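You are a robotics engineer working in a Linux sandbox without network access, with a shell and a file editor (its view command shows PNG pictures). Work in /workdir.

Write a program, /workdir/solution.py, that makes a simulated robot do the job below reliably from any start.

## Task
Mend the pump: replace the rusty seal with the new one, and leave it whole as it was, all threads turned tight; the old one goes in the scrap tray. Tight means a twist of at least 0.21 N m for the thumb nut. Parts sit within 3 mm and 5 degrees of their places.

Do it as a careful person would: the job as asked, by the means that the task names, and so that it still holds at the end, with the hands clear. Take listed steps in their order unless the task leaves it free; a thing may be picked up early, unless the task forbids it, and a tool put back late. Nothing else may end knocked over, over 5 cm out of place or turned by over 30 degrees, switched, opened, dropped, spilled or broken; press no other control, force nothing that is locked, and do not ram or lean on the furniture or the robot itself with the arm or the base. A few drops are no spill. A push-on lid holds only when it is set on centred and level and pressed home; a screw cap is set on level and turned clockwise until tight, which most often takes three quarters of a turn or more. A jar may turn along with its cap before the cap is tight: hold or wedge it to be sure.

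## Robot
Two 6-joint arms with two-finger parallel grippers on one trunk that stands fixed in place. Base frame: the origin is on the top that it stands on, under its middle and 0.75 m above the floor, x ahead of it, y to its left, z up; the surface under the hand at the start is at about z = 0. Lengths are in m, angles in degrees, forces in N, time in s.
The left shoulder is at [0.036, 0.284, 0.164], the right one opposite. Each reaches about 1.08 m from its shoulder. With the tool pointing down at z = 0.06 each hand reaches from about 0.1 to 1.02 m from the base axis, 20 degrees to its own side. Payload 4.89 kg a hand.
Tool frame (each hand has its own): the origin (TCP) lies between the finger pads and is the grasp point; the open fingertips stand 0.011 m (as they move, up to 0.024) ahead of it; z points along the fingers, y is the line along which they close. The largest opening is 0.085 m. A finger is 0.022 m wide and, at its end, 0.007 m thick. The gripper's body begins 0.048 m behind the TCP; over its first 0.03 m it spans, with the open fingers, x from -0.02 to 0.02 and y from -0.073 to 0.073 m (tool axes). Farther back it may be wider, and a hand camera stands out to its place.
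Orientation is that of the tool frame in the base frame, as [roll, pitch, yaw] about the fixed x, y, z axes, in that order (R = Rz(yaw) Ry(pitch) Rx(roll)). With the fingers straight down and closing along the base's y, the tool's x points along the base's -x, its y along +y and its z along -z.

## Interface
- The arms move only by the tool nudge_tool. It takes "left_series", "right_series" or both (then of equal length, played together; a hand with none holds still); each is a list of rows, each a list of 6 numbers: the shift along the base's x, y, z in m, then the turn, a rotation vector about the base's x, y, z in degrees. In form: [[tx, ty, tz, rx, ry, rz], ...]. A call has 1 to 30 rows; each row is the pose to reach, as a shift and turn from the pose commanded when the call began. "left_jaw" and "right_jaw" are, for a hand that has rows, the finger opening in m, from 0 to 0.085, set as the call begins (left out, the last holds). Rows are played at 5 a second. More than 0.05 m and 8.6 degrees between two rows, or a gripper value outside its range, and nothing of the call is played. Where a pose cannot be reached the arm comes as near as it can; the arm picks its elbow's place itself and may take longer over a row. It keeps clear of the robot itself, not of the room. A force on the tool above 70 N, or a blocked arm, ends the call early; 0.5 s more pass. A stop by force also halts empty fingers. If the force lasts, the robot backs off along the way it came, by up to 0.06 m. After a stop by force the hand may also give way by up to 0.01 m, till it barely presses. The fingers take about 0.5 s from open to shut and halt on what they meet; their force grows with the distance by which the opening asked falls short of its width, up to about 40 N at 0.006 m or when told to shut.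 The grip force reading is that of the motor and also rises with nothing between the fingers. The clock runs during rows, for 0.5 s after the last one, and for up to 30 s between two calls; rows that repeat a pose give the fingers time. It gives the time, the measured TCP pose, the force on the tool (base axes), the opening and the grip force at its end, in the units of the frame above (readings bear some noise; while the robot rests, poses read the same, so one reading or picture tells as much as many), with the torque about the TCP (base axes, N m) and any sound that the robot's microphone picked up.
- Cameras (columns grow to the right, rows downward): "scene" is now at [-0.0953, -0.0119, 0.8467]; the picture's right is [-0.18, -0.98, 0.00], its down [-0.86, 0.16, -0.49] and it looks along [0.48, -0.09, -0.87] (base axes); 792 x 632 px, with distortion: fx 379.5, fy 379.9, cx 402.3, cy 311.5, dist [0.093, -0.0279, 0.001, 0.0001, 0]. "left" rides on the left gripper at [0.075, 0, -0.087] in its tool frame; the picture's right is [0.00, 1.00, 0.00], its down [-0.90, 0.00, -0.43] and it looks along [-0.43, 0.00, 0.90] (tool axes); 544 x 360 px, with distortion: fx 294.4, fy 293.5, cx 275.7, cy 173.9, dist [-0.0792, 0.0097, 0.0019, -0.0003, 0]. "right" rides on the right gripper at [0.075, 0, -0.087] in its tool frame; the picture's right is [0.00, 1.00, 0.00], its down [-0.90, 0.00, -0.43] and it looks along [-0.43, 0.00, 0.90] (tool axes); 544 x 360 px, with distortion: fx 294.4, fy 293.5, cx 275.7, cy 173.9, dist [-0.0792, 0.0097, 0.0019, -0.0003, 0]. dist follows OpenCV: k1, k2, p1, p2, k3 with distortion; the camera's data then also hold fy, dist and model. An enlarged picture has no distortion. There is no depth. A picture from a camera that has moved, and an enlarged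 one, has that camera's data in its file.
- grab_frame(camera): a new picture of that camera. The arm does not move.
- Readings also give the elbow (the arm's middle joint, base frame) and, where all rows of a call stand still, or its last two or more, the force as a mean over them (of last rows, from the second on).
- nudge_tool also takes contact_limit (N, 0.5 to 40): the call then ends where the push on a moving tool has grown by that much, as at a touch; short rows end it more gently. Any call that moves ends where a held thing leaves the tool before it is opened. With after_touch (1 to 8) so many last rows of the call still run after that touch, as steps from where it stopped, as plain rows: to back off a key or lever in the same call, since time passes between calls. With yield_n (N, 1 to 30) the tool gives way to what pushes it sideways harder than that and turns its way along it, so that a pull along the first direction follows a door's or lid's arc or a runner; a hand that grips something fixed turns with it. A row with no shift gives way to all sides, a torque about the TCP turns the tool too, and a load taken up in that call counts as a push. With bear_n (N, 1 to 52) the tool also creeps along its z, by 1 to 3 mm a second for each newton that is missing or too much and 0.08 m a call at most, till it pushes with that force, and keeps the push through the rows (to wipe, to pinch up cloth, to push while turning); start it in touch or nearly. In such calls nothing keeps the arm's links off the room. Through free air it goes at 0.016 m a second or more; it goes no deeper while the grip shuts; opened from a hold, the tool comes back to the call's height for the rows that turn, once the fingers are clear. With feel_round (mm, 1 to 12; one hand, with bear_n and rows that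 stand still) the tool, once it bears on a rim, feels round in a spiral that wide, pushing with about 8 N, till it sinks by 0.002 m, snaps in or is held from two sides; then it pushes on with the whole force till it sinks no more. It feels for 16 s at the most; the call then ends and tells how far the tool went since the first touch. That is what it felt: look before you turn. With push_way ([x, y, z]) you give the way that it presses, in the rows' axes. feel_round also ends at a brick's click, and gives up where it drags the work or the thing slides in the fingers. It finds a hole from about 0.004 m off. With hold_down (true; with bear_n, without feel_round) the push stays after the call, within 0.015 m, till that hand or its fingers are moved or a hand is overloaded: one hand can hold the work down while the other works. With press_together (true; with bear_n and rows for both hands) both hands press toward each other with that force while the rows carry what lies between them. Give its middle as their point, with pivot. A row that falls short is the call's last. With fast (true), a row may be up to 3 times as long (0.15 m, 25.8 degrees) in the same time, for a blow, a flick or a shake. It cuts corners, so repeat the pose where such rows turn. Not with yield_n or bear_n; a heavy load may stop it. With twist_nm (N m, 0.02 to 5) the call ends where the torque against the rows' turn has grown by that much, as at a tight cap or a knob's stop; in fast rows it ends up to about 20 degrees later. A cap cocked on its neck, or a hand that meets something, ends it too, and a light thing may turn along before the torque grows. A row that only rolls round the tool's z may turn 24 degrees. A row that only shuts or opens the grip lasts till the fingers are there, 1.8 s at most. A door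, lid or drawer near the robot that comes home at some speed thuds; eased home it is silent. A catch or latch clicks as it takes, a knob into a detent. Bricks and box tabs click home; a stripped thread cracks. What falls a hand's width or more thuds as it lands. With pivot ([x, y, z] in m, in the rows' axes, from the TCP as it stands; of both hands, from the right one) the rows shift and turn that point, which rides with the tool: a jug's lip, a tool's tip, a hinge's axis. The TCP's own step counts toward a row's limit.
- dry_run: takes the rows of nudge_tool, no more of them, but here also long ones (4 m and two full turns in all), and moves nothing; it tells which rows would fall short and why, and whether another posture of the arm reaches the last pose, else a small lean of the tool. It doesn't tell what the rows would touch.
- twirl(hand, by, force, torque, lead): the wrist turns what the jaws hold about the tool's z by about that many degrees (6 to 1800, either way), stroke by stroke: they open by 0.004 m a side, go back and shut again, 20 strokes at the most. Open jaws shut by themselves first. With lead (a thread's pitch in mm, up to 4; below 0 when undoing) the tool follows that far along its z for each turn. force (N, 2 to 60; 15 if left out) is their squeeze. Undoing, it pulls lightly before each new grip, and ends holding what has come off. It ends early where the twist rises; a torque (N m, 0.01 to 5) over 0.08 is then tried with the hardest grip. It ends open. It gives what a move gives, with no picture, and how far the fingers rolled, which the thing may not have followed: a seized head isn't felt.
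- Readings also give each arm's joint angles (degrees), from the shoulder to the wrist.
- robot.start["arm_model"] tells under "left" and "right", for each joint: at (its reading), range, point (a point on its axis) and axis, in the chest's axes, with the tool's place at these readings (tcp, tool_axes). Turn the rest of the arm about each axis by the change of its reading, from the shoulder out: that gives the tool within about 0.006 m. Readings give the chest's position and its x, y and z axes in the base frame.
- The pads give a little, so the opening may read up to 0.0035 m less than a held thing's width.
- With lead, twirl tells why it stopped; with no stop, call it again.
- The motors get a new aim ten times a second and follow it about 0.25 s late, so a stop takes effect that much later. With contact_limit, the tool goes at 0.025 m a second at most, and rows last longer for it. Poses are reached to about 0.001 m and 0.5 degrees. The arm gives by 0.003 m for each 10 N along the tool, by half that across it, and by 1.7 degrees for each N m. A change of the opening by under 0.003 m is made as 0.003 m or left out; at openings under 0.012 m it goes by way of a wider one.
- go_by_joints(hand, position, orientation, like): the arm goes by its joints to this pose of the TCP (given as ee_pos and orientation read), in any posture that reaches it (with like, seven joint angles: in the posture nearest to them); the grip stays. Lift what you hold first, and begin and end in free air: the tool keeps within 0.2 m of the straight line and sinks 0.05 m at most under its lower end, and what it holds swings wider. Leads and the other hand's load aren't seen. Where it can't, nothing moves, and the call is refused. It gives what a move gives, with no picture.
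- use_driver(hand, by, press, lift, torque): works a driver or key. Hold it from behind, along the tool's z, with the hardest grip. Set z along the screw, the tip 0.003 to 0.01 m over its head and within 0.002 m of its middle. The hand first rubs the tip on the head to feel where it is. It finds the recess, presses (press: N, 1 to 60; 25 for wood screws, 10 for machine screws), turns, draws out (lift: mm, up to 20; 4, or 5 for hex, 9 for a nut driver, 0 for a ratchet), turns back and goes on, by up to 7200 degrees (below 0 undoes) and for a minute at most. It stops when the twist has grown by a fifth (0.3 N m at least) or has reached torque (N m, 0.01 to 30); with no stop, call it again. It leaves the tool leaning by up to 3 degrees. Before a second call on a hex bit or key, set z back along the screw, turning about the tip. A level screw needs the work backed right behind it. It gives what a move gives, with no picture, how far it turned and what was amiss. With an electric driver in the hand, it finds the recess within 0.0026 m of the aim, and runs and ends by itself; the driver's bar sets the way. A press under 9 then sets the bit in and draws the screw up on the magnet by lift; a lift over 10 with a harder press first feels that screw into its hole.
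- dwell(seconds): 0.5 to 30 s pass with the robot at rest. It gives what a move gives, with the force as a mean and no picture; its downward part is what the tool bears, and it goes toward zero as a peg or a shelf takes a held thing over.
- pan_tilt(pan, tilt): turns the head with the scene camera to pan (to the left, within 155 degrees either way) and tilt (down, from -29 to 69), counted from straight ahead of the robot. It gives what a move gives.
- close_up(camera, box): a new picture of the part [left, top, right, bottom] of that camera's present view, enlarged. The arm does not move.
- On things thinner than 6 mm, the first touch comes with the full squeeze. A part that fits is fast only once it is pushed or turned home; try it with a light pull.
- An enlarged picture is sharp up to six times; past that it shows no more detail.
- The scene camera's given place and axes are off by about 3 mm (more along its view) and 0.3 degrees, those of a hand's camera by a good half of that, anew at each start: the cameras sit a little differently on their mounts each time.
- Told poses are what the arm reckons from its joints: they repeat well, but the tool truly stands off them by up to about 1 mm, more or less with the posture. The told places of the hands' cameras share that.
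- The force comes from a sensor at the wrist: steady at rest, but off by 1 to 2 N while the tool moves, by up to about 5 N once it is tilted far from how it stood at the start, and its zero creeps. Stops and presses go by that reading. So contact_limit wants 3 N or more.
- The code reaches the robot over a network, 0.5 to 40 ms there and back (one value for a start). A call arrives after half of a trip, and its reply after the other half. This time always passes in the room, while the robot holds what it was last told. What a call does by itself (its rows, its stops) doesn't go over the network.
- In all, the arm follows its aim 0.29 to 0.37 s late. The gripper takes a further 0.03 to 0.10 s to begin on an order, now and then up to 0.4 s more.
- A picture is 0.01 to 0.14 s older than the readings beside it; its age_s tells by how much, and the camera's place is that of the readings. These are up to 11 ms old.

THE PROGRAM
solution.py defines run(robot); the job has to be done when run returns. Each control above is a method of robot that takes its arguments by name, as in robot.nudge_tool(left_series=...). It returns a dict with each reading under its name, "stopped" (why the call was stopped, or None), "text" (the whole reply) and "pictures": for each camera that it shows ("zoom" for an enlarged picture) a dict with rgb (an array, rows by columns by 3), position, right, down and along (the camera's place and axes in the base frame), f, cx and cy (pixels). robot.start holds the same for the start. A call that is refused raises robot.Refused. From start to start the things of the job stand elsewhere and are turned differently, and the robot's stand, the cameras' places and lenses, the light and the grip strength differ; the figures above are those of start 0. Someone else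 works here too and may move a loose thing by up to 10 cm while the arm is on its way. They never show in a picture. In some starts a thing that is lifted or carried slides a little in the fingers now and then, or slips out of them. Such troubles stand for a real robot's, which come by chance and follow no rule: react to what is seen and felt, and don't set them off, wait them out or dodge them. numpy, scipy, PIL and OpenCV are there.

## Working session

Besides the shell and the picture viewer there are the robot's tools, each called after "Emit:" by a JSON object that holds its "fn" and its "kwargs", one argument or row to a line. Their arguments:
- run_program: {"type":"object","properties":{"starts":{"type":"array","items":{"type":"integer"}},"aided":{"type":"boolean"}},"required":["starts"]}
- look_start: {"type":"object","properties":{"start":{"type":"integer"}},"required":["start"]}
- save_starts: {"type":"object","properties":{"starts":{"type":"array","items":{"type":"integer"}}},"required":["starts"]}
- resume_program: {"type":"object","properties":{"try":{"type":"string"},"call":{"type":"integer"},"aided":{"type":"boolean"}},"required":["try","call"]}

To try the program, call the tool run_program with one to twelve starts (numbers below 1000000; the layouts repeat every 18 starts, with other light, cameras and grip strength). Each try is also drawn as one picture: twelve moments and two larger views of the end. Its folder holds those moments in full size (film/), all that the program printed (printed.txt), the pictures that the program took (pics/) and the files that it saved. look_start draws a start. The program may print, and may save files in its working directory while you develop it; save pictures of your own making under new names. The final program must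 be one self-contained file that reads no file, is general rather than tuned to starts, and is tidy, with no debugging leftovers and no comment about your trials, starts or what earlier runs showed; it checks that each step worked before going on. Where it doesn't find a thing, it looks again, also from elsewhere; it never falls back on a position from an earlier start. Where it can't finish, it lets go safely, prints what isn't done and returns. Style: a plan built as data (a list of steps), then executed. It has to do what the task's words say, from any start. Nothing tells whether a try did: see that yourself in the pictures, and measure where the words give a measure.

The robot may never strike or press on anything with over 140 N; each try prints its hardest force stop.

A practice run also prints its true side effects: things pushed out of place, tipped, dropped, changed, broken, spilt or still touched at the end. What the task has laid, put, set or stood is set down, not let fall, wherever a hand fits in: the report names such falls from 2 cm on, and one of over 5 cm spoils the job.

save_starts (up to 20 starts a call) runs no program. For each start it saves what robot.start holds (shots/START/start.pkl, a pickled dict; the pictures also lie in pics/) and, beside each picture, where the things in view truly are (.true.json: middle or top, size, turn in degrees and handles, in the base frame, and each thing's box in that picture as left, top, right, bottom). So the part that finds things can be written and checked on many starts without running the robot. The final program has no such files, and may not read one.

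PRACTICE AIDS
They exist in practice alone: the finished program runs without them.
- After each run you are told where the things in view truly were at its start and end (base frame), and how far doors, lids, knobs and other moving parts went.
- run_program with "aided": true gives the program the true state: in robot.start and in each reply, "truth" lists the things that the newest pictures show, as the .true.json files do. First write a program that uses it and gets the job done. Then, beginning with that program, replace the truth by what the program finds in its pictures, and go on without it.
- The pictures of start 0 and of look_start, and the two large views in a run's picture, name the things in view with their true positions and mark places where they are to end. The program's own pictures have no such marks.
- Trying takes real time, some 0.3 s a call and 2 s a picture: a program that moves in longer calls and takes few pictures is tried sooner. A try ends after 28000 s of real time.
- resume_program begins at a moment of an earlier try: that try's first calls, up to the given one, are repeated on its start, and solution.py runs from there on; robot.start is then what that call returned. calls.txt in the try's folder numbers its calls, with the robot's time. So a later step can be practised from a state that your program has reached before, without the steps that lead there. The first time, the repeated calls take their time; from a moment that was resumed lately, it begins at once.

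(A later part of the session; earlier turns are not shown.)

```bash
cd /workdir; ls; ls dev; wc -l dev/p*.py; cat dev/p1_geom.py
```

```text
__pycache__
dev
pics
runs
shots
solution.py
start0
v
build.sh
cap.py
drops.py
e1.py
e2.py
e3.py
e4.py
e5.py
e6.py
e7.py
e8.py
ed.py
ev.py
harness.py
inject.py
lg.py
lib0.py
m008.py
mast.py
mock.py
mont.py
noinject.py
p1_geom.py
p2_vision.py
p3_hand.py
p4_bench.py
p5_job.py
plain.py
replay.py
spill.py
stats.py
t1.py
t10.py
t11.py
t12.py
t13.py
t14.py
t15.py
t16.py
t2.py
t3.py
t4.py
t5.py
t6.py
t7.py
t8.py
t9.py
t_geom.py
tight.py
tr.sh
trace.py
vis.py
  266 dev/p1_geom.py
  311 dev/p2_vision.py
  136 dev/p3_hand.py
  306 dev/p4_bench.py
  643 dev/p5_job.py
    6 dev/plain.py
 1668 total
"""Mend the pump: strip it, scrap the rusty seal, fit the new one and build the pump up again.

Lengths are in metres and angles in degrees, in the robot's base frame unless stated.
"""
import contextlib
import heapq
import itertools
from dataclasses import dataclass, field

import cv2
import numpy as np
from scipy.spatial.transform import Rotation

UP = np.array([0.0, 0.0, 1.0])


class Trouble(Exception):
    """Something could not be done."""


class NoWay(Trouble):
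    """The arm cannot get to where it should; it has not moved."""


# ---------------------------------------------------------------- geometry

def unit(v):
    return v / np.maximum(np.linalg.norm(v, axis=-1, keepdims=True), 1e-12)


def wrap(angle, period=360.0):
    return (angle + period / 2) % period - period / 2


def heading(angle):
    """Level unit vector(s) at that azimuth."""
    a = np.radians(angle)
    return np.stack([np.cos(a), np.sin(a), np.zeros_like(a)], -1)


def azimuth(v):
    return np.degrees(np.arctan2(v[..., 1], v[..., 0]))


def turn(rotvec):
    return Rotation.from_rotvec(rotvec, degrees=True).as_matrix()


def turn_between(a, b):
    """Rotation vector that takes orientation a to orientation b."""
    return Rotation.from_matrix(b @ a.T).as_rotvec(degrees=True)


def swing(a, b):
    """Smallest rotation that takes direction a to direction b."""
    axis = np.cross(a, b)
    if np.linalg.norm(axis) < 1e-9:
        return np.eye(3) if a @ b > 0 else turn(180 * unit(np.cross(a, [0.6, 0.8, 0.1])))
    return turn(unit(axis) * np.degrees(np.arctan2(np.linalg.norm(axis), a @ b)))


def tool_down(yaw, lean=0.0):
    """Tool pointing down with its camera towards azimuth yaw; lean tips the wrist that way."""
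    x, y = heading(yaw), heading(yaw - 90.0)
    return turn(-lean * y) @ np.stack([x, y, -UP], 1)


def at_height(p, z):
    return np.array([p[0], p[1], z], float)


def gap_xy(a, b):
    return float(np.hypot(a[0] - b[0], a[1] - b[1]))


@dataclass
class Pose:
    p: np.ndarray
    R: np.ndarray = field(default_factory=lambda: np.eye(3))

    def __mul__(self, other):
        return Pose(self.p + self.R @ other.p, self.R @ other.R)

    def inverse(self):
        return Pose(-self.R.T @ self.p, self.R.T)

    def apply(self, points):
        return np.asarray(points) @ self.R.T + self.p

    def shifted(self, d):
        return Pose(self.p + d, self.R)

    def backed(self, distance):
        """The pose drawn back along its own z."""
        return self.shifted(-distance * self.R[:, 2])

    @property
    def yaw(self):
        return float(azimuth(self.R[:, 0]))

    @property
    def tilt(self):
        return float(np.degrees(np.arccos(np.clip(self.R[2, 2], -1, 1))))


def standing(p, yaw=0.0):
    return Pose(np.array(p, float), turn(yaw * UP))


# An obstacle is a function that gives the signed distance of points from a solid.

def outside(excess):
    return np.linalg.norm(np.maximum(excess, 0), axis=-1) + np.minimum(excess.max(-1), 0)


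def corners(low, high):
    return np.array(list(itertools.product(*zip(low, high))), float)


def solid_box(pose, low, high):
    middle, half = (np.array(high) + low) / 2, (np.array(high) - low) / 2
    return lambda P: outside(np.abs((P - pose.p) @ pose.R - middle) - half)


def rings_mm(*rows):
    """A shape: upright rings, one a row, each as x, y, outer radius, bore radius, bottom and top."""
    return np.array(rows, float).reshape(-1, 6) / 1000


def solid_rings(shape, pose):
    x, y, radius, bore, low, high = shape.T

    def distance(P):
        Q = ((P - pose.p) @ pose.R)[..., None, :]
        r = np.hypot(Q[..., 0] - x, Q[..., 1] - y)
        across = np.maximum(r - radius, np.where(bore > 0, bore - r, -1))
        return outside(np.stack([across, np.maximum(low - Q[..., 2], Q[..., 2] - high)], -1)).min(-1)
    return distance


def rod_distance(P, a, b, radius):
    along = np.clip(((P - a) * (b - a)).sum(-1) / ((b - a) ** 2).sum(-1), 0, 1)
    return np.linalg.norm(P - a - along[..., None] * (b - a), axis=-1) - radius


def solid_rod(a, b, radius):
    return lambda P: rod_distance(P, np.asarray(a), np.asarray(b), radius)


TRAY = (-0.06, -0.05, 0), (0.06, 0.05, 0.028)


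def solid_tray(pose):
    outer = solid_box(pose, *TRAY)
    hollow = solid_box(pose, (-0.055, -0.045, 0.004), (0.055, 0.045, 1))
    return lambda P: np.maximum(outer(P), -hollow(P))


def solid_easel(pose):
    """The leaflet: a board that leans back from its front edge, whose right end is at pose."""
    def distance(P):
        x, y, z = np.moveaxis((P - pose.p) @ pose.R, -1, 0)
        return np.maximum.reduce([0.574 * z - 0.819 * x, z - 0.27, -y, y - 0.43, x - 0.2])
    return distance


MAST = [solid_rings(rings_mm((0, 0, 48, 0, 0, 90)), standing([0, 0, 0])),
        solid_box(standing([0, 0, 0]), (-0.12, -0.027, 0.085), (0.071, 0.027, 0.118)),
        solid_rod((0, 0, 0.11), (-0.15, 0, 0.75), 0.02)]


# ---------------------------------------------------------------- the arms' shape

def tip_reach(gap):
    """How far the fingertips stand ahead of the TCP at that opening."""
    return float(np.interp(gap, [0.0, 0.02, 0.04, 0.06, 0.085], [0.024, 0.0235, 0.022, 0.0185, 0.011]))


def gripper_balls(gap):
    """Balls (x, y, z, radius), in tool axes, that wrap the fingers, the gripper and its camera."""
    tip, half = tip_reach(gap), gap / 2
    balls = [(0, 0, z, 0.042) for z in (-0.11, -0.135, -0.16, -0.185)]
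    balls += [(0.078, 0, -0.099, 0.022), (0.052, 0, -0.112, 0.018), (0, 0, -0.085, 0.028)]
    for side in (-1, 1):
        for x in (-0.007, 0.007):
            balls += [(x, side * (half + 0.0035), tip - 0.004, 0.004),
                      (x, side * (half + 0.006), tip - 0.013, 0.007),
                      (x * 0.7, side * (half + 0.009), tip - 0.028, 0.010)]
        balls += [(0, side * (half + 0.013), tip - 0.046, 0.016),
                  (0, side * (half / 2 + 0.032), tip - 0.067, 0.02),
                  (0, side * (half / 3 + 0.042), tip - 0.088, 0.02)]
    return np.array(balls)


class ArmShape:
    """Kinematics and bulk of one arm, with its elbow up."""
    UPPER, FORE, SIDE, WRIST, TOOL, SHOULDER_Z = 0.425, 0.392, 0.134, 0.1, 0.2422, 0.164

    def __init__(self, start, side):
        self.sign = 1.0 if side == "right" else -1.0
        self.base = at_height(start["arm_model"][side]["point"][0], self.SHOULDER_Z)

    def axes(self, p, z):
        """The arm's forward and sideways directions, and the axis of its last joint but one."""
        d = p - self.TOOL * z - self.base
        radius = np.maximum(np.hypot(d[..., 0], d[..., 1]), self.SIDE + 1e-6)
        forward = heading(azimuth(d) - self.sign * np.degrees(np.arcsin(self.SIDE / radius)))
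        aside = self.sign * np.cross(UP, forward)
        return forward, aside, self.sign * unit(np.cross(z, aside))

    def roll(self, pose):
        """Angle of the last joint about the tool's z; zero is the middle of its range."""
        z, home = pose.R[:, 2], -self.axes(pose.p, pose.R[:, 2])[2]
        return float(np.degrees(np.arctan2(np.cross(home, pose.R[:, 0]) @ z, home @ pose.R[:, 0])))

    def rolled(self, p, z, roll):
        x = turn(roll * z) @ -self.axes(p, z)[2]
        return Pose(p, np.stack([x, np.cross(z, x), z], 1))

    def links(self, p, z):
        """For tool places p and directions z: the links as rods, and whether the arm gets there."""
        forward, aside, axis = self.axes(p, z)
        wrist3 = p - self.TOOL * z
        wrist2 = wrist3 - self.WRIST * axis
        wrist1 = wrist2 - 0.127 * aside
        out, up = ((wrist1 - self.base) * forward).sum(-1), wrist1[..., 2] - self.SHOULDER_Z
        span = np.hypot(out, up)
        spread = (self.UPPER ** 2 + span ** 2 - self.FORE ** 2) / (2 * self.UPPER * span)
        lean = np.arctan2(out, up) - np.arccos(np.clip(spread, -1, 1))
        elbow = self.base + self.UPPER * (np.sin(lean)[..., None] * forward + np.cos(lean)[..., None] * UP)
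        base = np.broadcast_to(self.base, elbow.shape)
        rods = [(base - 0.15 * UP, base + 0.01 * UP, 0.066),
                (base, base + 0.15 * aside, 0.06),
                (base + 0.138 * aside, elbow + 0.138 * aside, 0.05),
                (elbow, elbow + 0.15 * aside, 0.06),
                (elbow, wrist1, 0.04),
                (wrist1 - 0.012 * aside, wrist2, 0.042),
                (wrist2 - 0.02 * axis, wrist3, 0.042),
                (wrist3 - 0.02 * z, wrist3 + 0.06 * z, 0.042)]
        return rods, (span > 0.125) & (span < 0.8) & (out > 0.02) & (np.abs((z * aside).sum(-1)) < 0.95)

    def solids(self, pose, gap):
        rods, _ = self.links(pose.p, pose.R[:, 2])
        reach = max(0.05 + gap / 3, 0.1)
        return [solid_rod(*rod) for rod in rods] + [solid_rod(*pose.apply([[0, 0, -0.1], [0, 0, -0.07]]), reach)]

    def clearance(self, poses, gap, obstacles, load=None):
        """For each tool pose, the room between the arm and the bench, the obstacles or itself.

        The fingers are guided more finely than the rest, so their room counts five times over.
        """
        p, R = np.array([q.p for q in poses]), np.array([q.R for q in poses])
        rods, reachable = self.links(p, R[:, :, 2])
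        balls = gripper_balls(gap) if load is None else np.vstack([gripper_balls(gap), load])
        hand = p[:, None] + np.einsum("nij,kj->nki", R, balls[:, :3])
        points, radii = [hand], [balls[:, 3]]
        for (a, b, radius), count in zip(rods[1:], (3, 7, 3, 9, 4, 4, 3)):
            points.append(a[:, None] + np.linspace(0, 1, count)[:, None] * (b - a)[:, None])
            radii.append(np.full(count, radius))
        points, radii = np.concatenate(points, 1), np.concatenate(radii)
        distance = np.min([points[..., 2]] + [solid(points) for solid in obstacles], 0)
        least = np.where(reachable, ((distance - radii) * np.where(radii < 0.011, 5, 1)).min(1), -1.0)
        for a, b, radius in rods[:5]:
            least = np.minimum(least, (rod_distance(hand, a[:, None], b[:, None], radius) - balls[:, 3]).min(1))
        return least
```

```bash
cd /workdir; cat dev/p2_vision.py dev/p3_hand.py
```

```text
# ---------------------------------------------------------------- pictures

# Colours, as ranges of log(red / green), log(blue / green) and brightness.
COLOURS = {"teal": ((-1.2, -0.1, 20), (-0.25, 0.3, 150)),
           "blue": ((-1.5, 0.38, 25), (-0.2, 2.0, 255)),
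           "brass": ((0.0, -4.0, 25), (0.6, -0.5, 255)),
           "red": ((0.7, -0.6, 25), (3.0, 0.3, 255)),
           "rust": ((0.31, -0.5, 35), (0.65, -0.12, 170)),
           "white": ((-0.09, -0.18, 70), (0.1, 0.1, 255)),
           "dark": ((-0.25, -0.3, 0), (0.25, 0.35, 62))}
WOOD = np.array([0.17, -0.29])          # the bench's tint in plain light


class View:
    """A picture of a hand's camera. seat is the camera's told pose on the tool, mount its correction."""

    def __init__(self, picture, seat, mount, gap):
        self.image = cv2.GaussianBlur(np.asarray(picture["rgb"], np.float32), (0, 0), 0.9)
        self.focal = np.array([picture["f"], picture.get("fy", picture["f"])], float)
        self.middle = np.array([picture["cx"], picture["cy"]], float)
        self.dist = np.array(picture.get("dist", np.zeros(5)), float)
        axes = Rotation.from_matrix(np.array([picture[k] for k in ("right", "down", "along")], float).T)
        told = Pose(np.array(picture["position"], float), axes.as_matrix())
        self.camera, self.tool, self.gap = told * mount, told * seat.inverse(), gap
        logs = np.log(self.image + 4)
        self.tints = np.dstack([logs[..., 0] - logs[..., 1], logs[..., 2] - logs[..., 1], self.image.mean(-1)])

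    def mask(self, colour):
        return cv2.inRange(self.tints, *COLOURS[colour]).astype(np.float32) / 255

    def project(self, P):
        Q = (P - self.camera.p) @ self.camera.R
        x, y = np.moveaxis(np.clip(Q[..., :2] / np.maximum(Q[..., 2:], 1e-6), -1.6, 1.6), -1, 0)
        (k1, k2, p1, p2, k3), r2 = self.dist, x * x + y * y
        scale = 1 + r2 * (k1 + r2 * (k2 + r2 * k3))
        bent = np.stack([x * scale + 2 * p1 * x * y + p2 * (r2 + 2 * x * x),
                         y * scale + 2 * p2 * x * y + p1 * (r2 + 2 * y * y)], -1)
        return bent * self.focal + self.middle

    def sample(self, image, P):
        """The image's values where the points, in rows and columns, show in the picture."""
        u, v = np.moveaxis(self.project(P).astype(np.float32), -1, 0)
        return cv2.remap(image, u, v, cv2.INTER_LINEAR, borderMode=cv2.BORDER_REPLICATE)

    def bench_tint(self):
        """The commonest tint before the robot."""
        cells = patch(0.05, 0.55, -0.6, 0.6, 0.008)
        return np.median(self.sample(self.tints, cells)[self.shows(cells)], 0)

    def pixel_size(self, p):
        return float(np.linalg.norm(p - self.camera.p) / self.focal[0])

    def apart_from(self, things, margin=0.004):
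        """A mask of the picture without the things, each given by points on its hull."""
        mask = np.ones(self.image.shape[:2], np.float32)
        for points in things:
            hull = cv2.convexHull(np.rint(self.project(points)).astype(np.int32))
            cv2.fillConvexPoly(mask, hull, 0)
            cv2.polylines(mask, [hull], True, 0, 1 + int(2 * margin / self.pixel_size(points.mean(0))))
        return mask

    def shows(self, P):
        """Which points lie within the picture and not behind a finger."""
        uv = self.project(P)
        seen = ((uv > 2) & (uv < np.array(self.image.shape[1::-1]) - 3)).all(-1)
        seen &= (P - self.camera.p) @ self.camera.R[:, 2] > 0.02
        local = self.tool.inverse()
        eye, Q = local.apply(self.camera.p), local.apply(P)
        for back in np.arange(0.0, 0.072, 0.004):
            t = (tip_reach(self.gap) - back - eye[2]) / np.maximum(Q[..., 2] - eye[2], 1e-6)
            x, y = np.abs(eye[0] + t * (Q[..., 0] - eye[0])), np.abs(eye[1] + t * (Q[..., 1] - eye[1]))
            half_width, inner, outer = ((0.012, self.gap / 2, self.gap / 2 + 0.009 + 0.45 * back) if back < 0.04
                                        else (0.022, self.gap / 2 * (0.09 - back) / 0.05, 0.085))
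            seen &= ~((t < 1) & (x < half_width) & (y > inner) & (y < outer))
        return seen


# ---------------------------------------------------------------- round things and their edges

def behind(shape, P, eye, skin=0.0004):
    """Which points the shape hides from the eye; all in the shape's own frame."""
    x, y, radius, bore, low, high = shape.T
    way = eye - P
    rise = np.where(np.abs(way[:, 2:]) < 1e-9, 1e-9, way[:, 2:])
    t0, t1 = np.sort(np.clip([(low + skin - P[:, 2:]) / rise, (high - skin - P[:, 2:]) / rise], 0, 1), 0)
    px, py, wx, wy = P[:, :1] - x, P[:, 1:2] - y, way[:, :1], way[:, 1:2]
    nearest = np.clip(-(px * wx + py * wy) / (wx * wx + wy * wy + 1e-12), t0, t1)
    r0, r1, r_least = (np.hypot(px + t * wx, py + t * wy) for t in (t0, t1, nearest))
    return ((t1 > t0) & (r_least < radius - skin) & (np.maximum(r0, r1) > np.where(bore > 0, bore + skin, 0))).any(1)


def outline(shape, eye, spacing=0.0022):
    """Points on the shape's edges as seen from the eye, and the edges' directions there."""
    circles = [(x, y, r, z) for x, y, *radii, low, high in shape for r in radii for z in (low, high) if r > 0]
    points, directions = [], []
    for x, y, r, z in (circle for circle in circles if circles.count(circle) == 1):
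        out = heading(np.linspace(0, 360, int(2 * np.pi * r / spacing) + 8, endpoint=False))
        points.append(r * out + (x, y, z))
        directions.append(np.cross(UP, out))
    for x, y, radius, _, low, high in shape:
        centre = np.array([x, y, 0.0])
        if gap_xy(eye, centre) > radius:
            flank = azimuth(eye - centre) + np.degrees(np.arccos(radius / gap_xy(eye, centre))) * np.array([-1, 1])
            for z in np.arange(low + spacing / 2, high, spacing):
                points.append(centre + radius * heading(flank) + z * UP)
                directions.append(np.array([UP, UP]))
    return np.concatenate(points), np.concatenate(directions)


def in_sight(view, P, bodies):
    """Which points show in the view, clear of the bodies, given as (shape, pose)."""
    seen = view.shows(P)
    for shape, pose in bodies:
        local = pose.inverse()
        seen[seen] = ~behind(shape, local.apply(P[seen]), local.apply(view.camera.p))
    return seen


def visible_edges(view, shape, pose, others=()):
    """The edge points that show in the view, and at each the direction across the edge."""
    points, directions = outline(shape, pose.inverse().apply(view.camera.p))
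    P = pose.apply(points)
    across = np.cross(unit(P - view.camera.p), directions @ pose.R.T)
    seen = in_sight(view, P, [(shape, pose), *others]) & (np.linalg.norm(across, axis=1) > 0.25)
    return P[seen], unit(across[seen])


def contrast(a, b):
    """How unlike two colours are; a change of hue counts for more than one of brightness."""
    d = a - b
    grey = d.mean(-1)
    return np.sqrt(grey ** 2 + 2.5 * ((d - grey[..., None]) ** 2).sum(-1))


def edge_offsets(view, P, across, reach):
    """How far from each point the picture has its edge, and how distinct that is, from 0 to 1."""
    pixel = view.pixel_size(P.mean(0))
    step = max(pixel / 2, reach / 12)
    s = np.arange(-int(max(reach, 1.5 * pixel) / step) - 3, int(max(reach, 1.5 * pixel) / step) + 4) * step
    colours = view.sample(view.image, P[:, None] + s[:, None] * across[:, None])
    slope = contrast(colours[:, 4:], colours[:, :-4]) / (colours.mean((1, 2))[:, None] + 25)
    s, rows = s[2:-2], np.arange(len(P))
    inner = slope[:, 1:-1]
    peaks = np.where((inner >= slope[:, :-2]) & (inner > slope[:, 2:]), inner, 0)
    best = np.argmax(np.sqrt(peaks) / (1 + (s[1:-1] / s[-1]) ** 2), 1)
    before, at, after = (slope[rows, best + k] for k in range(3))
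    offset = s[best + 1] + step * np.clip(0.5 * (before - after) / np.minimum(before - 2 * at + after, -1e-9), -1, 1)
    return offset, np.clip((peaks[rows, best] - 0.025) / 0.06, 0, 1)


@dataclass
class Fit:
    """Where a shape's edges agree best with the pictures, and how many of them do in each."""
    pose: Pose
    matched: list
    counts: list
    mount: Pose

    @property
    def share(self):
        return sum(self.matched) / max(sum(self.counts), 30)

    @property
    def worst(self):
        """The share in the view that agrees least, of those that show a good part of the shape."""
        return min([self.share] + [m / n for m, n in zip(self.matched, self.counts) if n > 0.5 * max(self.counts)])


def fit_edges(views, shape, pose, slack, others=(), axes=np.eye(3), reaches=(2, 1.2, 0.7, 0.5, 0.4), mount_slack=(0, 0)):
    """Move the shape till its edges lie on those in the views.

    slack is how far it may be expected to be off, as a shift (m) and a turn (degrees) along and about
    the axes. With mount_slack (m, degrees) the camera's seat on the hand is corrected as well.
    """
    sigma = np.r_[slack[:3], np.radians(slack[3:]), [mount_slack[0]] * 3, [np.radians(mount_slack[1])] * 3]
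    total, mount, lift = np.zeros(12), Pose(np.zeros(3)), shape[:, 4:].mean() * UP
    for reach in np.array(reaches) / 1000:
        pivot, rows, offsets, weights, matched, counts = pose.apply(lift), [], [], [], [], []
        for view in views:
            P, N = visible_edges(view, shape, pose, others)
            if len(P) < 5:
                continue
            offset, distinct = edge_offsets(view, P, N, reach)
            tolerance = max(reach / 2, 0.7 * view.pixel_size(pivot))
            eye = view.camera
            rows.append(np.hstack([N @ axes, np.cross(P - pivot, N) @ axes, -N @ eye.R, -np.cross(P - eye.p, N) @ eye.R]))
            offsets.append(offset)
            weights.append(distinct / tolerance ** 2)
            matched.append(float((distinct * np.exp(-0.5 * (offset / (1.5 * tolerance)) ** 2)).sum()))
            counts.append(len(P))
        if not rows:
            break
        J, offset, weight = np.vstack(rows) * sigma, np.concatenate(offsets), np.concatenate(weights)
        step = np.zeros(12)
        for _ in range(4):
            w = 0.3 * weight / (1 + weight * (offset - J @ step) ** 2)
            step = np.linalg.solve(J.T @ (J * w[:, None]) + np.eye(12), J.T @ (w * offset) - total)
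        total += step
        shift, spin, eye_shift, eye_spin = (step * sigma).reshape(4, 3)
        rotation = turn(np.degrees(axes @ spin))
        pose = Pose(pivot + axes @ shift + rotation @ (pose.p - pivot), rotation @ pose.R)
        if any(mount_slack):
            change = Pose(eye_shift, turn(np.degrees(eye_spin)))
            mount = mount * change
            for view in views:
                view.camera = view.camera * change
    return Fit(pose, matched, counts, mount)


def edge_scores(views, shape, pose, shifts, blur, others=()):
    """For each shift of the shape, how well its edges agree with the views, to within the blur."""
    scores, count = np.zeros(len(shifts)), 0
    for view in views:
        P, N = (values[::1 + int(blur / 0.0022)] for values in visible_edges(view, shape, pose, others))
        if len(P):
            image = cv2.GaussianBlur(view.image, (0, 0), max(0.5 * blur / view.pixel_size(pose.p), 0.3))
            a, b = (view.sample(image, shifts[:, None] + P + side * 0.7 * blur * N) for side in (-1, 1))
            scores += np.tanh(contrast(a, b) / (0.3 * (a + b).mean(-1) / 2 + 8)).sum(1)
            count += len(P)
    return scores / max(count, 30)


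def grid(radius, step, first=np.array([1.0, 0, 0]), second=np.array([0, 1.0, 0])):
    """Points of a square grid that lie within the radius."""
    s = np.arange(-int(radius / step), int(radius / step) + 1) * step
    points = (s[:, None, None] * first + s[None, :, None] * second).reshape(-1, 3)
    return points[np.linalg.norm(points, axis=1) <= radius]


def ball(radius, step):
    """Points of a cubic grid that lie within the radius."""
    points = np.concatenate([grid(radius, step) + k * step * UP for k in range(-int(radius / step), int(radius / step) + 1)])
    return points[np.linalg.norm(points, axis=1) <= radius]


def attitudes(symmetry):
    """Orientations, spread evenly, of a thing that looks the same after that turn about its z."""
    for tilt in np.arange(0.0, 181.0, 18.0):
        for way in np.linspace(0, 360, max(round(20 * np.sin(np.radians(tilt))), 1), endpoint=False):
            for yaw in np.arange(-symmetry / 2, symmetry / 2 or 1, 30.0):
                yield turn(tilt * heading(way)) @ turn(yaw * UP)


def patch(x0, x1, y0, y1, step=0.003):
    """Points that fill a level rectangle."""
    x, y = np.meshgrid(np.arange(x0, x1, step) + step / 2, np.arange(y0, y1, step) + step / 2, indexing="ij")
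    return np.stack([x, y, np.zeros_like(x)], -1)


def annulus(inner, outer):
    points = grid(outer, (outer - inner) / 5)
    return points[np.linalg.norm(points, axis=1) >= inner]


# ---------------------------------------------------------------- finding things by their colours

def blocked(P, eye, solids, margin=0.004):
    """Which points lie in a solid or behind one, as seen from the eye."""
    rise = np.r_[np.arange(0.0, 0.06, 0.008), np.arange(0.06, 0.3, 0.02)]
    Q = P[:, None] + np.minimum(rise / (eye[2] - P[:, 2:]), 0.8)[..., None] * (eye - P)[:, None]
    return np.any([(distance(Q) < margin).any(1) for distance in solids], 0)


class Chart:
    """Views laid flat on a level grid."""

    def __init__(self, views, bounds, step):
        self.views, self.step, self.cells = views, step, patch(*bounds, step)

    def layer(self, colour, z, known=(), alike=()):
        """The share of the views that show the colour at each cell.

        A view does not count where known solids hide the cell, or where it shows one of the things alike.
        """
        P = self.cells + z * UP
        total, count = np.zeros(P.shape[:2], np.float32), np.zeros(P.shape[:2], np.float32)
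        for view in self.views:
            seen, mask = view.shows(P) & (view.sample(view.apart_from(alike), P) > 0.5), view.sample(view.mask(colour), P)
            if known:
                near = seen & (cv2.dilate(total + mask, np.ones((3, 3))) > 0)
                seen[near] = ~blocked(P[near], view.camera.p, known)
            total, count = total + mask * seen, count + seen
        return total / np.maximum(count, 1)

    def bare(self):
        """The cells at which some view shows the bare bench."""
        bare = np.zeros(self.cells.shape[:2], bool)
        for view in self.views:
            seen, tints, usual = view.shows(self.cells), view.sample(view.tints, self.cells), view.bench_tint()
            bare |= seen & (np.abs(tints - usual)[..., :2] < (0.06, 0.085)).all(-1) & (tints[..., 2] > 0.55 * usual[2])
        return cv2.medianBlur(bare.astype(np.uint8), 3) > 0

    def match(self, marks, yaws=(0.0,)):
        """How well a pattern fits at each cell, and at which yaw. A mark is (layer, points, weight)."""
        scores = np.zeros((len(yaws), *self.cells.shape[:2]), np.float32)
        for score, yaw in zip(scores, yaws):
            for layer, points, weight in marks:
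                cells = np.rint(points.reshape(-1, 3) @ turn(yaw * UP).T / self.step).astype(int)[:, :2]
                half = np.abs(cells).max(0)
                kernel = np.zeros(2 * half + 1, np.float32)
                np.add.at(kernel, tuple((cells + half).T), weight / len(cells))
                score += cv2.filter2D(layer, -1, kernel, borderType=cv2.BORDER_CONSTANT)
        return scores.max(0), np.asarray(yaws)[scores.argmax(0)]

    def best(self, marks, yaws=(0.0,), allowed=True):
        """The pose at which a pattern fits best, and its score."""
        scores, yaws = self.match(marks, yaws)
        cell = np.unravel_index(np.argmax(np.where(allowed, scores, -np.inf)), scores.shape)
        return standing(self.cells[cell], yaws[cell]), float(scores[cell])


# ---------------------------------------------------------------- a hand and its camera

ROLL_LIMIT = 168.0
WIDE = 0.085                            # the largest opening


class Hand:
    """One arm with its gripper. It keeps track of the pose that it was last told to hold."""

    def __init__(self, robot, side):
        self.robot, self.side = robot, side
        self.shape = ArmShape(robot.start, side)
        self.read(robot.start)
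        self.aim = self.pose

    def read(self, reply):
        def reading(name):
            return np.array(reply[f"{self.side}_{name}"], float)
        self.pose = Pose(reading("ee_pos"), Rotation.from_euler("xyz", reading("orientation"), degrees=True).as_matrix())
        self.force, self.gap = reading("ft_force"), float(reading("finger_gap"))
        self.stopped = reply.get("stopped")
        if any(key.startswith(f"{self.side} hand out of reach") for key in reply):
            self.stopped = self.stopped or "a pose was out of reach"

    @property
    def roll(self):
        return self.shape.roll(self.aim)

    def row(self, pose):
        return np.r_[pose.p - self.aim.p, turn_between(self.aim.R, pose.R)]

    def series(self, rows):
        return {f"{self.side}_series": np.round(rows, 6).tolist()}

    def reaches(self, poses):
        """Whether the arm can go over to the first of these poses and on through the others."""
        poses = self.line(Pose(at_height(self.aim.p, max(self.aim.p[2], poses[0].p[2])), self.aim.R), poses[0], 0.1) + poses
        rows = [np.zeros(6)]
        for k in np.unique(np.linspace(0, len(poses) - 1, 30).round().astype(int)):
            row = self.row(poses[k])
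            other_way = row - np.r_[0, 0, 0, 360 * unit(row[3:])]
            rows.append(min(row, other_way, key=lambda row: np.linalg.norm(row - rows[-1])))
        try:
            return f"{self.side} hand would fall short" not in self.robot.dry_run(**self.series(rows[1:]))
        except self.robot.Refused:
            return False

    def play(self, rows, jaw=None, **options):
        """Play one call's rows; returns why it stopped early, or None."""
        if jaw is not None:
            options[f"{self.side}_jaw"] = float(jaw)
        self.read(self.robot.nudge_tool(**self.series(rows), **options))
        shift, rotation = rows[-1][:3], rows[-1][3:]
        if not self.stopped:
            self.aim = Pose(self.aim.p + shift, turn(rotation) @ self.aim.R)
        elif "on the row's line" in self.stopped:
            self.aim = self.aim.shifted(unit(shift) * ((self.pose.p - self.aim.p) @ unit(shift)))
        else:
            self.aim = self.pose
        return self.stopped

    def settle(self):
        """In free air the readings scatter about the aim, so they show where it really lies."""
        error = 0.3 * self.row(self.pose)
        self.aim = Pose(self.aim.p + error[:3], turn(error[3:]) @ self.aim.R)

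    def line(self, start, goal, step=0.04):
        """Poses along the straight way, with the wrist rolling the way that keeps it within its range."""
        z0, z1 = start.R[:, 2], goal.R[:, 2]
        roll0, roll1 = self.shape.roll(start), self.shape.roll(goal)
        count = int(np.ceil(max(np.linalg.norm(goal.p - start.p) / step, abs(roll1 - roll0) / 8.0, 1)))
        while True:
            poses = [self.shape.rolled(start.p + t * (goal.p - start.p), unit(z0 + t * (z1 - z0)),
                                       roll0 + t * (roll1 - roll0)) for t in np.arange(1, count + 1) / count]
            if max(np.linalg.norm(turn_between(a.R, b.R)) for a, b in zip([start] + poses, poses)) < 8.4:
                return poses
            count += 1 + count // 8

    def move(self, goal, jaw=None, step=0.04, rest=1, **options):
        """Go straight to the goal, by that step a row, and rest there for so many rows."""
        poses = self.line(self.aim, goal, step) + [goal] * rest
        while poses:
            rows = [self.row(poses.pop(0))]
            while poses and len(rows) < 30 and np.linalg.norm(self.row(poses[0])[3:]) < 165:
                rows.append(self.row(poses.pop(0)))
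            if self.play(rows, jaw, **options):
                break
            jaw = None
        return self.stopped

    def spin(self, angle, jaw, lead=0.0, rate=23.0, **options):
        """Set the jaw, then roll about the tool's z while going along it by lead for each turn."""
        z, count = self.aim.R[:, 2], max(int(np.ceil(abs(angle) / rate)), 1)
        return self.play([np.r_[z * lead / 360, z] * angle * k / count for k in range(count + 1)], jaw, **options)

    def bear(self, force, **options):
        """Push along the tool with that force for a moment."""
        self.play([np.zeros(6)] * 2, bear_n=force, **options)
        self.aim = self.pose

    def set_jaw(self, jaw):
        return self.play([np.zeros(6)], jaw)


class Eye:
    """The camera on a hand."""

    def __init__(self, hand):
        self.hand, self.mount, self.cast = hand, Pose(np.zeros(3)), np.zeros(3)
        self.lens = View(hand.robot.start["pictures"][hand.side], self.mount, self.mount, 0.0)
        self.seat = hand.pose.inverse() * self.lens.camera

    def look(self, centre=None, radius=None):
        """A picture, enlarged about a ball if one is given."""
        robot, side = self.hand.robot, self.hand.side
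        if centre is None:
            picture = robot.grab_frame(camera=side)["pictures"][side]
        else:
            self.lens.camera = self.hand.pose * self.seat
            frame = np.array(self.lens.image.shape[1::-1])
            size = frame * np.clip(2 * radius / self.lens.pixel_size(centre) / frame[1], 0.3, 0.95)
            corner = np.clip(self.lens.project(centre) - size / 2, 0, frame - size)
            picture = robot.close_up(camera=side, box=np.r_[corner, corner + size].astype(int).tolist())["pictures"]["zoom"]
        view = View(picture, self.seat, self.mount, self.hand.gap)
        view.tints -= self.cast
        return view

    def balance(self, views):
        """Take the colour cast out of these views and all later ones, going by the bench's wood."""
        cast = np.r_[np.median([view.bench_tint()[:2] for view in views], 0) - WOOD, 0.0]
        cast = np.clip(self.cast + cast, -0.12, 0.12) - self.cast
        self.cast += cast
        for view in views:
            view.tints -= cast
```

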